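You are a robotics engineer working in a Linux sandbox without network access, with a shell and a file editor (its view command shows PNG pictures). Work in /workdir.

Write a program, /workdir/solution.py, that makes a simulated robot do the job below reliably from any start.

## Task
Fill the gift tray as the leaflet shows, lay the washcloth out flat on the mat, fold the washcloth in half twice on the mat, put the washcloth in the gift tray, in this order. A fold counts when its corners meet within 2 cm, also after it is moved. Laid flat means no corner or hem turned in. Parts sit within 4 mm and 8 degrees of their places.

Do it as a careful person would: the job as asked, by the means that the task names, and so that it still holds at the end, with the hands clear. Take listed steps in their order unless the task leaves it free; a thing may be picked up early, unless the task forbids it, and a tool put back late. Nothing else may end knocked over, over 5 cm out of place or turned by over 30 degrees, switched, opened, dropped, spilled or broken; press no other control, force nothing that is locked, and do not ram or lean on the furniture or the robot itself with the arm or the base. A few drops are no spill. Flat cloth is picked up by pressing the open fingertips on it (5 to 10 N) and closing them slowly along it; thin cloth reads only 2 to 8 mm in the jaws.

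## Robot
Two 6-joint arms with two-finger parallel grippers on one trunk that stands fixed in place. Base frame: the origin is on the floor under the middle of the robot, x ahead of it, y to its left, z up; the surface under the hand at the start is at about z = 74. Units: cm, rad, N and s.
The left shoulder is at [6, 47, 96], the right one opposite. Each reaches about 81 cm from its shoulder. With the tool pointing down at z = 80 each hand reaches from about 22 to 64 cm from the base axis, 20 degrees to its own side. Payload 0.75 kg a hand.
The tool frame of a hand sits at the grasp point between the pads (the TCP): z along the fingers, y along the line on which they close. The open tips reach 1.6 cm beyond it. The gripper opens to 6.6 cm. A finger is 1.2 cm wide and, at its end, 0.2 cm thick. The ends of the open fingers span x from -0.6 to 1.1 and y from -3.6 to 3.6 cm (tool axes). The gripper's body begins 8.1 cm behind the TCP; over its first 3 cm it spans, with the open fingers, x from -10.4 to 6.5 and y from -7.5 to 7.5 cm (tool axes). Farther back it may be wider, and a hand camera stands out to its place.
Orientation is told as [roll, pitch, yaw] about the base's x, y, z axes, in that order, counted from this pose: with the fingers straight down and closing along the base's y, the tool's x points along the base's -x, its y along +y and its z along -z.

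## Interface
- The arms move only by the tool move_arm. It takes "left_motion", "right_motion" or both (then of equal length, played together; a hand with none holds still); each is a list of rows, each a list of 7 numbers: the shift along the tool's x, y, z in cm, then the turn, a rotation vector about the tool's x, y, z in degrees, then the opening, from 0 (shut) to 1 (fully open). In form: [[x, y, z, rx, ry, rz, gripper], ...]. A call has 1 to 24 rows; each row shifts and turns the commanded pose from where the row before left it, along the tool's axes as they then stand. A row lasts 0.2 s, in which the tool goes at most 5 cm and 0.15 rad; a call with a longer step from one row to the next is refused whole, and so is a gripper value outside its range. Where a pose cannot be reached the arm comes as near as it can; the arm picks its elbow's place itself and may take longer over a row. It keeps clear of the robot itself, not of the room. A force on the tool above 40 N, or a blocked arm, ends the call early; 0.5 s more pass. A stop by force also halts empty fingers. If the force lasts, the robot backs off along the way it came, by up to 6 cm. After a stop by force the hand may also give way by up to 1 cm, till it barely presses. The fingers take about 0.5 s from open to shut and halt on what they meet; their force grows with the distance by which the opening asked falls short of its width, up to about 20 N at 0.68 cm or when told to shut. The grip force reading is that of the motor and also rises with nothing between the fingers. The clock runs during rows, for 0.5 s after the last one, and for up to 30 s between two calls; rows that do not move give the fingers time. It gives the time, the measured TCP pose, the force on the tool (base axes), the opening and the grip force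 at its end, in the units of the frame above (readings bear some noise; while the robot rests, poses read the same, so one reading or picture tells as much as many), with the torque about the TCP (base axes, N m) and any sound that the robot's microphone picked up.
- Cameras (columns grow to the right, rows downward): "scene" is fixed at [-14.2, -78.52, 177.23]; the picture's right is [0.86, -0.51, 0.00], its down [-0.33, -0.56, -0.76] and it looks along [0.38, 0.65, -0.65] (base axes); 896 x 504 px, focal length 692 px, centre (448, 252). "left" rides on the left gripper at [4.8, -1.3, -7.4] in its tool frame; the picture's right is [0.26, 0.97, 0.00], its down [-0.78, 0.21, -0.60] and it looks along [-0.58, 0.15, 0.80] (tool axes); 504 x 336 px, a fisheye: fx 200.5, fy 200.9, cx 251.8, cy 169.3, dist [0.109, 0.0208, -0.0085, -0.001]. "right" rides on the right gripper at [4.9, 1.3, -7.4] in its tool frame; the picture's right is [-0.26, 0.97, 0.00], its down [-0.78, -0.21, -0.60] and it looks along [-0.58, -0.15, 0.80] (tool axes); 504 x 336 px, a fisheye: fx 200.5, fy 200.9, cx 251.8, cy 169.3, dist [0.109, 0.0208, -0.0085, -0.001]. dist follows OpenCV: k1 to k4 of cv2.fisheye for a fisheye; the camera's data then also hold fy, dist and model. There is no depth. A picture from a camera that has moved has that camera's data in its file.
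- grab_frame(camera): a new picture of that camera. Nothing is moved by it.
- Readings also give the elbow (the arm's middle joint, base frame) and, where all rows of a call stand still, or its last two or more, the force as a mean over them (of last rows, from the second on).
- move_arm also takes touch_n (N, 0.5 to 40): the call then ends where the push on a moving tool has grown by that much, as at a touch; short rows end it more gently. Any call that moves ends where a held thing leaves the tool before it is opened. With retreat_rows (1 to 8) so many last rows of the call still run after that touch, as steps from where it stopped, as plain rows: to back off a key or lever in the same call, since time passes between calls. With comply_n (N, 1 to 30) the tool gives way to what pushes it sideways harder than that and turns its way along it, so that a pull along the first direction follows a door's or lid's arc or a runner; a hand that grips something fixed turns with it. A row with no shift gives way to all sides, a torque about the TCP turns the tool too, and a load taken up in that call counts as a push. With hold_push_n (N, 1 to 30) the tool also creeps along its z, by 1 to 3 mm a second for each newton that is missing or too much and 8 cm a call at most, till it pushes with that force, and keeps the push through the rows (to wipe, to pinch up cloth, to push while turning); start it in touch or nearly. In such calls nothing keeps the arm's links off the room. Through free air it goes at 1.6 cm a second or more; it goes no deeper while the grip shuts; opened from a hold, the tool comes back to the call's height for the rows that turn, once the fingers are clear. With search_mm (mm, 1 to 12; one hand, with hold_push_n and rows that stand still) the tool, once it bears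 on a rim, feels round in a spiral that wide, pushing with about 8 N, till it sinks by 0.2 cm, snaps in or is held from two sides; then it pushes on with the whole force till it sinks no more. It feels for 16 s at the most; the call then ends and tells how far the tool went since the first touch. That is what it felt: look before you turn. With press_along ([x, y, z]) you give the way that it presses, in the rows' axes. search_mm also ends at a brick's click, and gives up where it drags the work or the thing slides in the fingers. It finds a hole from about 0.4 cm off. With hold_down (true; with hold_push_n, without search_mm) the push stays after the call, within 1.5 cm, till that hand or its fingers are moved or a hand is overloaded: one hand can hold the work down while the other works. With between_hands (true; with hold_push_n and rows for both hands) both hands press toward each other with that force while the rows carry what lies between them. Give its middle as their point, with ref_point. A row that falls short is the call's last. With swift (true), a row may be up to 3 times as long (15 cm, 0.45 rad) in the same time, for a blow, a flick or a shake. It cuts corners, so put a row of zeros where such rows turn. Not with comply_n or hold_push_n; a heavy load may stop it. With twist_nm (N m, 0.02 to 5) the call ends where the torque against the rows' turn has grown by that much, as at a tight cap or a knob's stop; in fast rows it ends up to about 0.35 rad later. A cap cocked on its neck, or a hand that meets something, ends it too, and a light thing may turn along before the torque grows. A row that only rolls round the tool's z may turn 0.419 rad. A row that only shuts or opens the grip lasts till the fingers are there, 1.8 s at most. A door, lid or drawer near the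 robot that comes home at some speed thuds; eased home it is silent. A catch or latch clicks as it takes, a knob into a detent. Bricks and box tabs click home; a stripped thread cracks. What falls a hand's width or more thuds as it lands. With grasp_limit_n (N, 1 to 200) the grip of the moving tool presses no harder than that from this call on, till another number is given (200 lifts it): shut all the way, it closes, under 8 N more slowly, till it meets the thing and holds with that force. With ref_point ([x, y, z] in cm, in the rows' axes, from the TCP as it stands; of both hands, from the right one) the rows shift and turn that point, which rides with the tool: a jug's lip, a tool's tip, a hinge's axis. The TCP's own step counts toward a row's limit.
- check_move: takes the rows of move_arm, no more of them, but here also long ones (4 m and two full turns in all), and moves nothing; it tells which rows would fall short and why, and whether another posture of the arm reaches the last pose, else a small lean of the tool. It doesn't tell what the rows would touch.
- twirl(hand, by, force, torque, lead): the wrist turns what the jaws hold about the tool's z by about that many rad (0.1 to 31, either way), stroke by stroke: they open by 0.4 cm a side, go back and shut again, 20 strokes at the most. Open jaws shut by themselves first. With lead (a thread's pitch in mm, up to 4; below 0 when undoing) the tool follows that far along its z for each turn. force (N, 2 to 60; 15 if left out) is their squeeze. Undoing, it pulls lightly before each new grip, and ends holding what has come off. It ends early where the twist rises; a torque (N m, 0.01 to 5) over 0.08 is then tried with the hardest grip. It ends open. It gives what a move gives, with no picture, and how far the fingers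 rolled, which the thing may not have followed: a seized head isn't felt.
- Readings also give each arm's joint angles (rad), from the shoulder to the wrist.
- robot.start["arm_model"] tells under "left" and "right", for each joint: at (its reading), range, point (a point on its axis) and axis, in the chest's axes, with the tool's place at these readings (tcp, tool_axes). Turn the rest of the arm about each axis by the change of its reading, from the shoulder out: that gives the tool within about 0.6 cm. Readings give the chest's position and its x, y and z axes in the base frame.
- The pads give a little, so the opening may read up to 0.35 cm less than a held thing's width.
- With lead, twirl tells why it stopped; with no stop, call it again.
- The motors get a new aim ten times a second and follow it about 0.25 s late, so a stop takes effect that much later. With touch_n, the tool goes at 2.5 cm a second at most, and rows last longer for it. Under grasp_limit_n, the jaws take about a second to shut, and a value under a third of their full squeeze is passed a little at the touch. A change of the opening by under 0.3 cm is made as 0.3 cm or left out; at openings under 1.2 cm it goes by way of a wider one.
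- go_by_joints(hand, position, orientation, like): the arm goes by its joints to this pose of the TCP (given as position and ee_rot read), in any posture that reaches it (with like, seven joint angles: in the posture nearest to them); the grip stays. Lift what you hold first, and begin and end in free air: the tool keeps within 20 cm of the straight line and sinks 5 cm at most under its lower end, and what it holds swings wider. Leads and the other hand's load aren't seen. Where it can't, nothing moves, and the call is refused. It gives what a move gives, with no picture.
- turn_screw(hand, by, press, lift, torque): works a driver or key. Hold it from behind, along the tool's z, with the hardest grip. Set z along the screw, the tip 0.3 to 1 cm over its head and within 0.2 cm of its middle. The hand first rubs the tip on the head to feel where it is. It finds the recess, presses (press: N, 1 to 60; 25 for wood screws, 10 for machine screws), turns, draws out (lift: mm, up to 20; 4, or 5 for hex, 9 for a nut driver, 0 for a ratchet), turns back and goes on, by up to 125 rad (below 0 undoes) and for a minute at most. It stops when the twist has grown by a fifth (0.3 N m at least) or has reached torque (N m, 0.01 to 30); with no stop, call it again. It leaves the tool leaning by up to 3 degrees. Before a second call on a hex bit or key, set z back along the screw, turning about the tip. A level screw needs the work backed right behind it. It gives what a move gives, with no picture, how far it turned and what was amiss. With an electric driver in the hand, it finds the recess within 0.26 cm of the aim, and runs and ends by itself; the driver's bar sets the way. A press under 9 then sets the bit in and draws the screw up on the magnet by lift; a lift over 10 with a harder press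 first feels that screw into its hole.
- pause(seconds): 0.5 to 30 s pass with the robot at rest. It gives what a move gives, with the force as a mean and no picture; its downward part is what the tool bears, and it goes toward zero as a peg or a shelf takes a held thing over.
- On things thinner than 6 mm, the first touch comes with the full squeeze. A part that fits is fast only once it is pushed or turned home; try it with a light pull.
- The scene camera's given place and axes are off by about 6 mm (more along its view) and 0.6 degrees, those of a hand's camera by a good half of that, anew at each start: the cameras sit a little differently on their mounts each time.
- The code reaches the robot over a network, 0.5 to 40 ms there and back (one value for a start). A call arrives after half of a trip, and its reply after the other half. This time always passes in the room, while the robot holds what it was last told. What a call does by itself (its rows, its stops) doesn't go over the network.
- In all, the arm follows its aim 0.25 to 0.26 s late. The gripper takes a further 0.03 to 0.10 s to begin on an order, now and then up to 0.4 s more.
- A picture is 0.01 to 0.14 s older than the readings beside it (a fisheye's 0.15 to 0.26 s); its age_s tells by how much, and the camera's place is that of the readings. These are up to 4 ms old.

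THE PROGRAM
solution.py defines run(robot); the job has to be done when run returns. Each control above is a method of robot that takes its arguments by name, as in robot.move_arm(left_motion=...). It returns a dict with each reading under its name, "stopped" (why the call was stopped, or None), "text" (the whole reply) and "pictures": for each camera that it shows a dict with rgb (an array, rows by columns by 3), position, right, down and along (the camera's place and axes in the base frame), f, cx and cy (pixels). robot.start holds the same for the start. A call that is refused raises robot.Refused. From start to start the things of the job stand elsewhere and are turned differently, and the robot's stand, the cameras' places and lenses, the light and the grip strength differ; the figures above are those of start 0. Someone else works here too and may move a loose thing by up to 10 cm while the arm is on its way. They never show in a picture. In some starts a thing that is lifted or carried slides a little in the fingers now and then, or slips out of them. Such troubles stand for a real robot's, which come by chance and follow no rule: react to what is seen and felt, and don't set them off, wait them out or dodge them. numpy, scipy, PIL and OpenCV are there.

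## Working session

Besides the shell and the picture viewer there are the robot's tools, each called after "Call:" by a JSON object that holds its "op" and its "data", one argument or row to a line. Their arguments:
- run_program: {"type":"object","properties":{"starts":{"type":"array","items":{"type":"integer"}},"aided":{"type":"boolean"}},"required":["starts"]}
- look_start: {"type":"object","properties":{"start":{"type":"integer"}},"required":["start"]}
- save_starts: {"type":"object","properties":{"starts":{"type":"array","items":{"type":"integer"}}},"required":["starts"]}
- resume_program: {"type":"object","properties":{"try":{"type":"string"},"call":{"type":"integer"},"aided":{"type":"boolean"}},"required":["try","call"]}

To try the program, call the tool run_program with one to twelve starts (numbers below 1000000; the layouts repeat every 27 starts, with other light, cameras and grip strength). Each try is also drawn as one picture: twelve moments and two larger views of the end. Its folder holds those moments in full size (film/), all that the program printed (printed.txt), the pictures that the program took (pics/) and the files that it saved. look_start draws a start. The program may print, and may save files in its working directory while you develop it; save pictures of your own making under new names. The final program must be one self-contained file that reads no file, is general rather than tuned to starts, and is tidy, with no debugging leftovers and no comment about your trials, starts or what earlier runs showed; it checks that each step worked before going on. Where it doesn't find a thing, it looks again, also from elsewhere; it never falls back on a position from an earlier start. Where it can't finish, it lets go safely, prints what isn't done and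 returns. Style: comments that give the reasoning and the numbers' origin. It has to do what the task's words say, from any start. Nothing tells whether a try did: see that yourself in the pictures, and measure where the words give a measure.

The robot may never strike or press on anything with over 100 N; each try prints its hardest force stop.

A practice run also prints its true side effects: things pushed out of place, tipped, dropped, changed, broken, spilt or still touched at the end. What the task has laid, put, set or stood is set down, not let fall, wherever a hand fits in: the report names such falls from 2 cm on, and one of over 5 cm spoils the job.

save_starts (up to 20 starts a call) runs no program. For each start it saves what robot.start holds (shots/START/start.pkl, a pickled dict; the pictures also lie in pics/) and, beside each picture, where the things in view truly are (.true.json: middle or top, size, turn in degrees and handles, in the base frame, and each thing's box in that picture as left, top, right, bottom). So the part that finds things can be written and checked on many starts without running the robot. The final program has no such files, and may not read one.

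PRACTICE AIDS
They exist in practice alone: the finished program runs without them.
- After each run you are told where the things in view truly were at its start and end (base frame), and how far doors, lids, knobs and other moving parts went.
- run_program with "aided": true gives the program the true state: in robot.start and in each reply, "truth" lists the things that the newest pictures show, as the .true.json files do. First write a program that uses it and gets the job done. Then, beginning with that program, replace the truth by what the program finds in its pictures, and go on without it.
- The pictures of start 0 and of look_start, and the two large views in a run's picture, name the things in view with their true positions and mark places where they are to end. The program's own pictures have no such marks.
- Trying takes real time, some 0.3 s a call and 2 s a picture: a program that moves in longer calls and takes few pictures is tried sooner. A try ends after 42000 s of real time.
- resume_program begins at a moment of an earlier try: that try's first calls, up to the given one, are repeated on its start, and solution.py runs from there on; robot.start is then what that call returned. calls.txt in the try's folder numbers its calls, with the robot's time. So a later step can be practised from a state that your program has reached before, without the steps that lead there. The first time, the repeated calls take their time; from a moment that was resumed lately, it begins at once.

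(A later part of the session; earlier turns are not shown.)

```bash
cd /workdir && cat src/f_tray.py dev/e7.py dev/log.py dev/xc.py dev/build.sh
```

```text
# ---------------------------------------------------------------------------
# Filling the tray
# ---------------------------------------------------------------------------

GIFTS = (SOAP, CANDLE, BOTTLE, BALM)
CLOTH_PLACE = np.array([0.0, -3.3, TRAY_FLOOR])   # the middle of the tray's free part


class Packer(Bench):
    """Steps 1 to 5 of the leaflet."""

    def take_stock(self, views):
        """Finds all the rigid things, and the room that the cloth takes."""
        views = self.survey() + views
        low, high = self.area()
        tray, rest, card = (self.things[shape] for shape in (TRAY, REST, CARD))
        for shape in (TRAY, INSERT) + GIFTS:
            if not self.spot(self.things[shape], views, (low, high)):
                # From afar a bright picture may wash a gift out against the tray's floor.
                self.find(self.things[shape], apply(tray.pose, [(0, -5, 0), (0, 5, 0)]) if shape in GIFTS else ())
        # The tray looks the same from both ends, but the gifts leave the insert's bay free.
        if np.mean([apply(inv(tray.pose), self.things[shape].middle)[1] for shape in GIFTS]) > 0:
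            places = {shape: self.things[shape].pose for shape in GIFTS}
            tray.settle(tray.pose @ upright(0, 0, 0, 180), None)
            for shape, place in places.items():
                self.things[shape].settle(place, self.things[shape].carrier)
        for shape in GIFTS:
            self.face(self.things[shape], yaw_of(tray.pose))
        # The rest is of the tray's wood, so it is sought beside the tray.
        if not self.spot(rest, views, ((low[0], tray.points[:, 1].max() + 2), high)):
            self.find(rest)
        # The card stands 0.8 cm above the rest's foot, with its print (its -y) to the front.
        self.face(rest, -90)
        card.settle(rest.pose @ pose((0, 0, 0.8)), rest)
        self.cloth_points = cloth_hull(views, (low, high))

    @staticmethod
    def face(thing, yaw):
        """Of the turns of a standing thing that look alike, takes the nearest to a yaw."""
        if thing.pose[2, 2] > 0.9:
            change = yaw - yaw_of(thing.pose)
            turn = change - (wrap(change, thing.shape.period) if thing.shape.period else 0)
            thing.settle(thing.pose @ upright(0, 0, 0, turn), thing.carrier)

    def tray_shift(self):
        """The least shift that takes the tray off the mat, leaves a hand room between the mat
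        and the gifts, and brings all that is to be done in the tray within easy reach, but
        takes it no nearer to the leaflet behind the mat."""
        tray, arm = self.things[TRAY].pose, self.right
        outline = apply(tray, TRAY.edges(None)[::3, :3])
        work = apply(tray, [(-8.3, 10.2, 0), (8.3, 10.2, 0), (-5, -8, 0), (5, -8, 0)])

        def depth_behind_mat(points):
            return points[np.abs(points[:, 1] - self.mat[1, 3]) < 36, 0].max(initial=0)

        def off_mat(points):
            return np.abs(apply(inv(self.mat), points)[:, :2]).max(1).min() - MAT_HALF

        def cost(shift):
            reach = norm((work + shift - arm.shoulder)[:, :2])
            faults = [2.5 - off_mat(outline + shift), 9 - off_mat(work[:2] + shift),
                      28 - reach.min(), reach.max() - 55, 27 - (work + shift)[:, 0].min(),
                      depth_behind_mat(outline + shift) - max(56, depth_behind_mat(outline)),
                      self.area()[0][1] - (outline + shift)[:, 1].min()]
            return norm(shift) + 10 * np.maximum(faults, 0).sum()

        return min(level_grid((-14, -28), (12, 8), 1.0, 0.0).reshape(-1, 3), key=cost)

    def clear_mat(self):
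        """Draws the tray aside by its wall, if it is in the way or out of reach."""
        tray, arm = self.things[TRAY], self.right
        shift = self.tray_shift()
        say("tray shift", shift)
        if norm(shift) < 1.5:
            return
        shift = shift + unit(shift)   # the arm trails, and the tray may turn a little
        points, way = self.obstacles(tray), tray.pose[:3, :3].T @ unit(shift)
        choices = []
        for *point, dx, dy, _ in polyline(rectangle(0, 0, 20.6, 27.0, TRAY_RIM - 1.2), 0.5):
            beside_stop = abs(point[1] - 6.9) < 2
            if beside_stop or min(10.3 - abs(point[0]), 13.5 - abs(point[1]), key=lambda gap: gap < 0.1) < 2:
                continue
            for flip in (90, 270):
                grip = Grip(np.array(point), bearing((dx, dy)) + flip, 0.6, 2.6)
                M = tray.pose @ grip.tool
                # Drawn along a line through its middle, the tray does not turn.
                cost = abs(np.cross(point, way)[2]) + 3 * (point @ way < 0) + abs(wrap(yaw_of(M) - 180)) / 200
                choices.append((cost, len(choices), grip, M))
        for _, _, grip, M in sorted(choices):
            if arm.can(M, backed(M, 4), shifted(M, shift)) and not self.clashes(M, hand_solids(grip.opening, 0.3), points):
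                break
        else:
            raise Trouble("the tray cannot be drawn off the mat")
        self.drag(arm, tray, grip, shift)
        if norm(self.tray_shift()) > 2.5:
            raise Lost("the tray is not yet clear of the mat")

    def drag(self, arm, thing, grip, shift, limit=200):
        """Draws a thing, with what it stands in, over the table."""
        target = self.close_on(arm, thing, grip, limit)
        self.move(arm, shifted(target, shift), speed=6, free=False)
        base = thing.carrier or thing
        base.settle(shifted(base.pose, (arm.tool - target)[:3, 3] * (1, 1, 0)), None)
        self.let_go(arm, thing, thing.carrier)
        self.find(base)

    def shoving(self, thing, place, way, gap):
        """The pose in which both fingertips are about to push a block across its length:
        in the insert's widest pocket, or else behind it. They lean so that the hand stays on
        the side away from the robot's plate."""
        wall = (*POCKETS[SOAP], 0) if thing.shape is INSERT else (0, 0, 0)
        wall = apply(place, wall) + way * (1.15 if thing.shape is INSERT else -thing.shape.size[1] / 2)
        outward = way * np.sign(way[0])
        point = wall - way * (0.65 + gap) + UP * (thing.shape.size[2] - 0.9)
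        return self.left.hand(point, bearing(outward), 20, bearing(-outward), TIPS)

    def shove(self, thing, goal):
        arm = self.left
        way = thing.pose[:3, 1] * np.sign(thing.pose[:3, 1] @ (goal - thing.pose)[:3, 3])
        self.travel(arm, raised(self.shoving(thing, thing.pose, way, 0.5), 4), 3.6)
        if not self.refit(thing, self.look(arm)):
            raise Lost(f"the {thing.name} is no longer where it was")
        way = thing.pose[:3, 1] * np.sign(thing.pose[:3, 1] @ way)
        start, end = self.shoving(thing, thing.pose, way, 0.5), shifted(thing.pose, (goal - thing.pose)[:3, 3] @ way * way)
        self.move(arm, raised(start, 1.6), speed=8)
        self.creep(arm, raised(start, 1.4), TIPS, 0.15, 2)
        # Fingers that land on the block's top draw it along by friction.
        self.move(arm, start, speed=2, free=False, touch_n=9)
        self.move(arm, raised(self.shoving(thing, end, way, -0.4), min(0.5, arm.tool[2, 3] - start[2, 3])), speed=5, free=False)
        self.move(arm, shifted(arm.tool, -0.4 * way), shifted(arm.tool, 5 * UP - 0.4 * way), speed=10)
        thing.settle(end, None)
        self.find(thing)

    def free_at(self, thing, place, margin):
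        """Whether a thing would stand there with so much room round it."""
        points = np.vstack([self.obstacles(thing, *self.riders(thing)), self.cloth_points])
        own = apply(place, thing.shape.points[::7])
        return cdist(own[:, :2], points[:, :2]).min() > margin

    def meeting_place(self, arm, thing, stance, next_grip):
        """A free place between the arms where one of them can set a thing down in a
        stance, so that both this grip and the next are easy; None if there is none."""
        def stretch(spot):
            return max(norm(spot - side.shoulder[:2]) for side in self.arms) + 8 / (spot[0] - 26)

        found = []
        for x, y in sorted(itertools.product(range(30, 47, 4), range(-16, 9, 4)), key=stretch):
            for turn in (0, 30, -30, 60, -60, 90, -90, 120, -120, 150, -150, 180):
                place = upright(x, y, self.floor((x, y, 0)), yaw_of(thing.pose) + turn) @ stance
                first = self.free_at(thing, place, 3.5) and self.best_grip(arm, thing, thing.pose, place)
                second = first and next_grip(place)
                if second:
                    found.append((first.cost + second.cost + abs(turn) / 300, len(found), place))
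                    if found[-1][0] < 0.8:
                        return place
            if len(found) > 5:
                break
        return min(found)[2] if found else None

    def carry(self, arm, thing, goal):
        if thing.carrier is not arm:
            self.take(arm, thing, goal)
        self.set_down(arm, thing, goal)

    def within_reach(self, thing, place, outward):
        """Moves a place away from the robot till the left hand could grip a thing
        there from above, and a little more, since a pushed thing falls short."""
        grip = Grip(UP * GRIPS[thing.shape][0][0], 90, 0, 0).tool
        for step in np.arange(0, 12, 0.5):
            M = shifted(place, outward * (step - 0.8))
            if any(self.left.can(M @ upright(0, 0, 0, turn) @ grip) for turn in (0, 180)):
                break
        return shifted(place, outward * step)

    def off_plate(self, thing):
        """Gets the insert or the rest out from beside the plate, where no hand can close on it."""
        arm, outward = self.left, thing.pose[:3, 1] * np.sign(thing.pose[0, 1])
        place = self.within_reach(thing, shifted(thing.pose, outward * 1.5), outward)
        if thing.shape is REST:
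            # There is no room for the fingers behind it, but its card can be held. The grip is
            # gentle and low, or the rest would tip, and by the faces as soon as they are in reach.
            card, shift = self.things[CARD], (place - thing.pose)[:3, 3]
            options = [Grip(UP * 2.7, closing + flip, width, opening, tilt) for _, closing, width, opening in GRIPS[CARD]
                       for tilt in (0, 15, -15, 25, -25) for flip in (0, 180)]
            for grip in options:
                M = card.pose @ grip.tool
                if arm.can(shifted(M, -0.7 * outward), backed(M, 7), shifted(M, shift)):
                    return self.drag(arm, card, grip, shift, 8)
            raise Trouble("the card rest cannot be reached")
        grip = self.best_grip(arm, thing, place)
        in_the_way = self.clashes(self.shoving(thing, place, outward, 0), hand_solids(3.6, 1.5), self.obstacles(thing))
        if in_the_way or not (self.free_at(thing, place, 1.5) and grip and grip.cost < 2.5):
            self.persist(self.things[REST], lambda: self.bring(CARD))
        if not self.best_grip(arm, thing, thing.pose):
            self.shove(thing, place)

    def stand_up(self, thing):
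        """Stands a fallen gift up. The hand has to lean by 45 degrees before and after,
        so a gift that lies among other things is first laid down in the open."""
        def erect(place):
            middle = apply(place, thing.shape.middle)
            turn = rot(unit(np.cross(place[:3, 2], UP)) * np.arccos(place[2, 2]))
            return pose((*middle[:2], self.floor(middle)), turn @ place[:3, :3])

        def next_grip(place):
            return self.best_grip(self.right, thing, place, erect(place))

        if thing.carrier is not None or not next_grip(thing.pose):
            stance = max(thing.shape.stances, key=lambda M: abs(M[2, :3] @ thing.pose[2, :3]))
            if stance[2, :3] @ thing.pose[2, :3] < 0:   # it lies on the opposite side
                stance = stance @ upright(0, 0, 0, 180)
            arms = [arm for arm in (self.right, self.left) if self.best_grip(arm, thing, thing.pose)]
            place = self.meeting_place(arms[0], thing, stance, next_grip) if arms else None
            if place is None:
                raise Lost(f"the fallen {thing.name} cannot be gripped")
            self.carry(arms[0], thing, place)
            self.find(thing)
        self.carry(self.right, thing, erect(thing.pose))
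        self.find(thing)

    def bring(self, shape):
        """Passes a part on till the right hand can take it straight to its seat.
        The card cannot stand alone, so it comes in its rest."""
        thing, goal = self.things[shape], self.things[TRAY].pose @ BAY
        goal = goal if shape is INSERT else goal @ SEATS[shape]
        load = thing.carrier if thing.carrier is self.things[REST] else thing
        if shape in GIFTS and lean_of(thing.pose) > 60 and thing.carrier not in self.arms:
            self.stand_up(thing)

        def last_grip(place):
            return self.best_grip(self.right, thing, place @ inv(load.pose) @ thing.pose, goal)

        grip = thing.carrier is self.right or last_grip(load.pose)
        if grip is True or grip and grip.cost < 3.5:
            return
        if load.shape is REST and self.rest_home is None:
            self.rest_home = load.pose
        for _ in range(3 if load.shape in (INSERT, REST) and load.carrier is None else 0):
            if not any(self.best_grip(arm, load, load.pose) for arm in self.arms):
                self.off_plate(load)
        for arm in [load.carrier] if load.carrier in self.arms else self.arms:
            place = self.best_grip(arm, load, load.pose) and self.meeting_place(arm, load, np.eye(4), last_grip)
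            if place is not None:
                return self.carry(arm, load, place)
        raise Lost(f"the {thing.name} cannot be brought within reach")

    def seated(self, shape, views):
        """Whether pictures show a part level, down in its seat and within 3 mm of its middle.
        The insert may have drawn the tray along; there is no other place within 1.2 cm
        where it could lie on the tray's floor."""
        thing, host = self.things[shape], self.things[TRAY if shape is INSERT else INSERT]
        seat = host.pose @ SEATS[shape]
        M, share, _ = max((fit_shape(shape, seat, views, self.known(thing), reach, (0.5, 0.5, 0.3, 0.03, 0.03, 0.1))
                           for reach in (5.0, 12.0)), key=lambda fit: fit[1])
        miss = to_six(inv(seat) @ M)
        say("seated", shape.name, miss * [1, 1, 1, 57, 57, 57], round(share, 2))
        return (share > LEAST_SHARE.get(shape, 0.4) and norm(miss[:2]) < (1.2 if shape is INSERT else 0.3)
                and abs(miss[2]) < 0.45 and norm(miss[3:]) < np.radians(6))

    def pack(self, shape):
        """Takes a part with the right hand and puts it into its seat."""
        arm, thing, tray = self.right, self.things[shape], self.things[TRAY]
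        host = tray if shape is INSERT else self.things[INSERT]
        self.bring(shape)
        if thing.carrier is not arm:
            if shape is INSERT:
                self.find(tray)   # once it is held, the insert hides most of the tray
            self.origin = thing.pose
            self.take(arm, thing, host.pose @ SEATS[shape])
        depth, tries = (TRAY_RIM - TRAY_FLOOR, 1) if shape is INSERT else (POCKET_DEPTH, 8 if shape is CARD else 4)
        if not self.fit_in(arm, thing, host, SEATS[shape], depth, tries):
            if shape is not CARD:   # the card cannot stand by itself
                self.set_down(arm, thing, self.origin)
            raise Lost(f"the {thing.name} would not go into the {host.name}")
        # From above, a leaning part looks much like an upright one, so it is seen from the side too.
        views = [self.look(arm)]
        for side in (-8, 8):
            aside = arm.leaning(shifted(arm.tool, side * host.pose[:3, 1] + 2 * UP))
            if len(views) < 2 and arm.can(aside):
                self.travel(arm, aside)
                views.append(self.look(arm))
        for again in (False, True):
            if again:
                views = self.views_of(arm, thing.middle, 22)
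            if host is not tray and views:
                self.refit(host, views[0])
            thing.seated = bool(views) and self.seated(shape, views)
            if thing.seated:
                self.refit(self.things[INSERT], views[0])
                return
        raise Lost(f"the {thing.name} is not in its seat")

    def return_rest(self):
        """Puts the rest back where it stood; the last bit toward the plate it is pushed."""
        rest, home = self.things[REST], self.rest_home
        if home is not None and norm((rest.pose - home)[:2, 3]) > 6.5:
            outward = home[:3, 1] * np.sign(home[0, 1])
            self.carry(self.left, rest, self.within_reach(rest, home, outward))
        if home is not None and norm((rest.pose - home)[:2, 3]) > 2.5:
            self.shove(rest, home)

    def fill_tray(self):
        things = self.things
        self.rest_home = self.origin = None
        self.persist(things[TRAY], self.clear_mat)
        for shape in (INSERT, CARD) + GIFTS:
            self.persist(things[shape], lambda: self.pack(shape))
        self.persist(things[REST], self.return_rest)
def main(robot):
    global G
    p = Packer(robot); p.mat, views = calibrate(p)
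    LOG.note('cal', mat=p.mat, errors={a.name: a.errors for a in p.arms}, mounts={a.name: a.mounts for a in p.arms})
    G = p.mat @ inv(upright(*LOG.truth['mat']['top'], 0))
    p.take_stock(views); audit(p, 'stock')
    p.fill_tray(); audit(p, 'end')
run = logged(main)


# ---- development only: logging wrapper ----
import pickle, traceback, time
np.set_printoptions(precision=2, suppress=True, linewidth=200)
class Logged:
    def __init__(s, robot):
        s.r = robot; s.start = robot.start; s.Refused = robot.Refused; s.log = [('start', {}, robot.start)]
        s.truth = {a['name'] + ('_goal' if 'top' in a and a['name'] == 'gift tray' else ''): a for a in robot.start.get('truth') or []}
        s.time = 0; s.n = 0
    def __getattr__(s, name):
        f = getattr(s.r, name)
        def g(**k):
            r = f(**k); s.n += 1; s.log.append((name, k, r)); s.time = r.get('time', s.time)
            for a in r.get('truth') or []:
                s.truth[a['name'] + ('_goal' if 'top' in a and a['name'] == 'gift tray' else '')] = a
            if r.get('stopped'): s.note('say', text='STOP ' + str(r['stopped']))
            if 'out of reach' in r['text']: s.note('say', text='SHORT ' + str([l for l in r['text'].split(chr(10)) if 'out of reach' in l]))
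            return r
        return g
    def note(s, tag, **k): s.log.append(('note', dict(tag=tag, n=s.n, time=s.time, **k), {}))
    def save(s): pickle.dump(s.log, open('log.pkl', 'wb'))
LOG = None
_look = Body.look
def _logged_look(self, arm):
    v = _look(self, arm)
    LOG.note('view', arm=arm.name, q=v.q, errors=arm.errors.copy(), mounts=list(arm.mounts), width=arm.width, camera=v.camera, tool=v.tool, colour=self.table_colour[arm.name])
    return v
Body.look = _logged_look
def say(*a): LOG.note('say', text=' '.join(map(str, a)))
def logged(main):
    def run(robot):
        global LOG
        LOG = Logged(robot); t0 = time.time()
        try: main(LOG)
        except Exception as e: LOG.note('say', text=traceback.format_exc()); print('EXC', repr(e))
        finally:
            LOG.save(); print('sim', LOG.time, 'real', round(time.time() - t0), 'cpu', round(time.process_time()))
    return run
def TP(name):
    a = LOG.truth[name]; return upright(*a['centre'], a.get('yaw', 0))
# ---- shared aided helpers ----
LAYOUT = {(37.8,-21.3):0,(40.0,-38.2):1,(42.8,-43.3):2,(38.8,-28.6):3,(55.7,-30.6):4,(45.0,-24.3):5,(36.4,-34.5):6,(44.0,-43.5):7,(47.2,-35.2):8,(44.5,-37.8):9,(44.6,-36.6):10,(34.9,-35.0):11,(55.2,-41.1):12,(52.0,-37.7):13,(40.7,-28.6):14,(43.8,-26.4):15,(46.8,-44.6):16,(45.4,-29.7):17,(37.3,-45.2):18,(37.4,-45.6):19,(45.6,-44.9):20,(45.2,-51.8):21,(45.4,-45.3):22,(44.0,-23.1):23,(54.1,-34.1):24,(39.1,-32.8):25,(44.0,-46.5):26}
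def layout():
    c = LOG.truth['gift tray']['centre'][:2]
    return LAYOUT[min(LAYOUT, key=lambda k: norm(np.array(k) - c))]
def near(yaw, to, period=180): return to + wrap(yaw - to, period)
def viewing(arm, point, distance, yaw, tilt=0.0, ahead=8.0):
    point = np.array(point, float)
    for t in range(int(tilt), 80, 3):
        M = arm.hand(point, yaw, t)
        d = M[:3, :3] @ np.array([-np.sin(np.radians(ahead)), 0, np.cos(np.radians(ahead))])
        M[:3, 3] = point - distance * d - M[:3, :3] @ arm.mount()[:3, 3]
        if arm.solve(M) is not None: return M
    raise Trouble('no view')
def start_aided(robot):
    global G, MAT
    b = Body(robot); MAT, views = calibrate(b)
    LOG.note('cal', mat=MAT, errors={a.name: a.errors for a in b.arms}, mounts={a.name: a.mounts for a in b.arms})
    G = MAT @ inv(upright(*LOG.truth['mat']['top'], 0))
    return b
def scene(b, tag, show=True):
    if b.moved: b.pause()
    b.robot.grab_frame(camera='scene'); w = LOG.truth['washcloth']; LOG.note('scene', name=tag)
    C = apply(G, w['own_corners'])
    if show: say(tag, (C - MAT[:3, 3]).round(1).tolist(), w['lies_open'])
    return C
TN={'tray':'gift tray','insert':'wooden insert','candle':'lavender candle','bottle':'bath salts bottle','lip balm':'lip balm','soap':'honey soap','card':'gift card','card rest':'card rest'}
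def tpose(name):
    a = LOG.truth[TN[name]]; return G @ upright(*a['centre'], a['yaw']) @ pose((0, 0, -a['size'][2] / 2))
def audit(p, tag):
    o = []
    for t in p.known():
        if TN[t.name] in LOG.truth:
            e = to_six(inv(tpose(t.name)) @ t.pose); o.append(f'{t.name[:6]} {e[0]:.2f},{e[1]:.2f},{e[2]:.2f},{np.degrees(e[5]):.0f}d')
    say('audit', tag, ' | '.join(o))
_refit = Bench.refit
def refit(self, thing, view, *a):
    ok = _refit(self, thing, view, *a)
    if TN[thing.name] in LOG.truth and LOG.truth[TN[thing.name]].get('tilt', 0) < 3:
        e = to_six(inv(tpose(thing.name)) @ thing.pose); say('   vs truth', e[:3], round(np.degrees(e[5]), 1))
    return ok
Bench.refit = refit
#!/bin/bash
cd /workdir; cat src/[a-y]_*.py dev/log.py dev/xc.py "$@" > solution.py; python3 -c "import ast;ast.parse(open('solution.py').read())" && python3 -m pyflakes solution.py 2>/dev/null | head
```

```bash
cd /workdir && cat dev/lay_fit.py dev/t_lay0.py dev/t_lay1.py dev/t_traylay.py dev/t_mc.py
```

```text
def fit_layers(view, guesses, first, second, slack, chance, reach=3.0, sigma=0.045, turn=0.05):
    axes, near = np.c_[first, second], guesses.mean((0, 1))
    outline = Outline([view], (near[:2] - 8, near[:2] + 8), near[2], CELL / 2.5)
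    spots = outline.points[outline.real] @ axes
    spots = spots[norm(spots - spots[spots.sum(1).argmax()]) < reach]
    seen = (view.eye + (guesses - view.eye) * ((view.eye[2] - near[2]) / (view.eye[2] - guesses[..., 2:]))) @ axes + 0.15
    shift = np.percentile(spots, 85, axis=0) - seen.max(1)
    slant = chance.normal(0, turn, seen.shape).astype(np.float32)
    for _ in range(2):
        beyond = np.float32(spots[:, None, None] - (seen + shift[:, None]))
        beyond = beyond + slant * beyond[..., ::-1]
        gaps = np.maximum(beyond[..., 0], beyond[..., 1])
        k = gaps.argmin(2)
        gap = np.take_along_axis(gaps, k[..., None], 2)[..., 0]
        facing = np.take_along_axis(beyond[..., 1] > beyond[..., 0], k[..., None], 2)[..., 0]
        if _ == 0:
            shift = shift + np.stack([(gap * m).sum(0) / (m.sum(0) + 1) for m in (~facing, facing)], 1)
    misfit = np.sqrt((gap ** 2).mean(0))
    cost = (misfit / sigma) ** 2 * 0.5 + (norm(shift) / slack) ** 2 / 2
    weight = np.exp(cost.min() - cost)
    picks = chance.choice(len(guesses), len(guesses), p=weight / weight.sum())
    return (guesses + (shift @ axes.T)[:, None])[picks], misfit[picks].mean(), weight.sum() ** 2 / (weight ** 2).sum()
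exec(open('/workdir/dev/rd.py').read())
# cache: views with truth for the corner estimator
out=[]
for f in sorted(glob.glob('/workdir/runs/023*')):
    run=f.split('/')[-1]; log=rd(run); N_=[k['n'] for n,k,r in log if n=='note' and k['tag']=='view']; G=calG(log)
    S=[k for n,k,r in log if n=='note' and k['tag']=='state' and k['name'] in('before','goal','closeup','cbefore','cdone')]
    ns=[(min(m for m in N_ if m>k['n']) if k['name']=='cdone' else max(m for m in N_ if m<=k['n'])) for k in S]
    V={v.n:v for v in views(log,only=ns)}
    for k,n in zip(S,ns):
        v=V[n]; C=apply(G,v.truth['washcloth']['own_corners'])
        if k['name']=='before':
            u=np.array(k['d']); w=-np.array(k['h']); o=np.argsort(C@u); ref=np.array(k['start'])
            A=sorted(o[:2],key=lambda i:C[i]@w); B=o[2:]   # with the skew the top layer protrudes at A
            fl=[j for j in log if j[0]=='note' and j[1]['tag']=='state' and j[1]['name']=='FLAT' and j[1]['n']<k['n']][-1][1]; F=np.array(fl['C'])
            A=sorted(o[:2],key=lambda i:-F[i,0]); B=sorted(o[2:],key=lambda i:-F[i,0]); order=[B[0],B[1],A[1],A[0]]   # OB IB IT OT
        v.mask('cloth'); v.masks={'cloth':v.masks['cloth']}
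        for a in('hue','chroma','pixels','smooth','truth','lens','fingers'): v.__dict__.pop(a,None) if a!='truth' else None
        v.rgb=np.uint8(v.rgb)
        out.append(dict(run=run[-3:],name=k['name'],n=n,view=v,C=C[order],u=u,w=w))
for o in out: o['view'].arm=None; o['view']=o['view'].__dict__
pickle.dump(out,open('/workdir/dev/cache_corners.pkl','wb')); print(len(out))
exec(open('/workdir/dev/rd.py').read()); exec(open('/workdir/dev/lay_fit.py').read())
D=pickle.load(open('/workdir/dev/cache_corners.pkl','rb'))
for o in D: v=View.__new__(View); v.__dict__=o['view']; o['view']=v
ch=np.random.default_rng(0); N=8000
for name in('before','goal'):
    E=[]
    for o in D:
        if o['name']!=name: continue
        u,w=o['u'],o['w']; C=o['C'][[3,2]] if name=='before' else o['C'][:2]; sg=-1 if name=='before' else 1
        off=ch.normal((0.7,-sg*1.0),(0.55,0.9),(N,2)); d=off@np.array([u,w]); base=np.r_[C.mean(0)[:2]+ch.normal(0,0.7,2),MAT_TOP]
        g=np.stack([base-d/2+0.3*UP,base+d/2+UP*ch.uniform(0.4,1.8,(N,1))],1); t=time.time()
        r,mis,neff=fit_layers(o['view'],g,sg*u,w,2.0,ch); ax=np.c_[u,w]; est=(r[:,1]-r[:,0])@ax; tr=(C[1]-C[0])@ax
        e=np.r_[est.mean(0)-tr,(r.mean((0,1))-C.mean(0))@ax]; E.append(e)
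        print(o['run'],o['n'],'true',tr,'est',est.mean(0),'sd',est.std(0),'mean err',e[2:],f'mis {mis:.3f} neff {neff:.0f} t {time.time()-t:.2f}')
    print(name,np.mean(E,0),np.std(E,0))
import sys,os,time; sys.path.insert(0,'/workdir/dev'); sys.path.insert(0,'/workdir'); os.chdir('/tmp')
import solution as S, numpy as np
from mock import Mock
for n in range(27):
    m=Mock(S,n); S.LOG=S.Logged(m); S.G=np.eye(4); p=S.Folder(S.LOG); p.mat=S.upright(*S.LOG.truth['mat']['top'],0)
    T=p.things; T[S.TRAY].settle(S.tpose('tray'),None)
    sh=p.tray_shift(); T[S.TRAY].settle(S.shifted(T[S.TRAY].pose,sh),None); T[S.INSERT].settle(T[S.TRAY].pose@S.BAY,T[S.TRAY])
    for g in S.GIFTS+(S.CARD,): T[g].settle(T[S.INSERT].pose@S.SEATS[g],T[S.INSERT])
    P=T[S.TRAY].pose; arm=p.right; out=[]
    for s in (1,-1):
        way=P[:3,:3]@S.unit(np.array([s,-1.0,0])); r=[]
        for ins in (2.2,4.7):
            end=S.apply(P,S.CLOTH_PLACE)+(10.9-1.2-ins)*way
            for flip in (0,180):
                yaw=S.bearing(way)+flip
                path=p.carry_path(end,way,yaw,21.5-ins,1.5); path.insert(0,arm.leaning(S.raised(path[0],5),S.TIPS))
                can=''.join('.' if arm.can(M) else 'X' for M in path); cl=''.join('.' if p.clear_of_things(M,3.0) else 'C' for M in path[-2:])
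                q=arm.solve(path[-1]); r.append(f"{can}{cl}{'' if q is None else round(q[5],1)}")
            r.append('P' if p.corner_pinch(end,way) else '-')
        out.append(f"way{S.bearing(way):.0f} end{end[:2].round()} "+' '.join(r))
    print(n,S.apply(P,S.CLOTH_PLACE)[:2].round(),'yaw',round(S.yaw_of(P)),' | '.join(out))
import numpy as np
from scipy.spatial.distance import pdist
rng=np.random.default_rng(0)
def sim(s0,m0,sw,st,sc,sg=0.3,n=4000,tu=0,tw=0):
    G=[];H=[];M=[];P=[]
    for _ in range(n):
        aw=m0+1.5*s0+rng.normal()*sw; bw=m0-1.5*s0+rng.normal()*sw; s=(aw-bw)/3+rng.normal()*0.3*(sw/0.5)**.5
        OB=np.zeros(2); IB=np.array([s,bw]); d=np.array([1.75-s+rng.normal()*sg,aw-0.5+rng.normal()*sg])
        mid=IB/2+np.array([tu+rng.normal()*st,tw+rng.normal()*0.35]); C=np.array([OB,IB,mid-d/2,mid+d/2])
        G.append(pdist(C).max()); D=C+rng.normal(size=(4,2))*sc; H.append(pdist(D).max()); M.append(np.linalg.norm(D-D.mean(0),axis=1).max())
    G,H,M=map(np.array,(G,H,M))
    return f'mat {np.median(G):.2f} P {np.mean(G<2):.2f} | tray {np.median(H):.2f} both {np.mean((G<2)&(H<2)):.2f} given mat<1.7 ({np.mean(G<1.7):.2f}) {np.mean(H[G<1.7]<2):.2f} | mean-metric {np.mean(M<2):.3f}'
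for s0,m0 in((0,0.25),(0.3,0.2),(0.5,0.1),(0.7,0.1)): print(s0,m0,sim(s0,m0,0.5,0.5,0.28))
print('adjusted'); 
for sw,st in((0.25,0.5),(0.5,0.2),(0.25,0.2)): print(sw,st,sim(0.5,0.1,sw,st,0.28))
print(sim(0.5,0.1,0.25,0.2,0.15))
```

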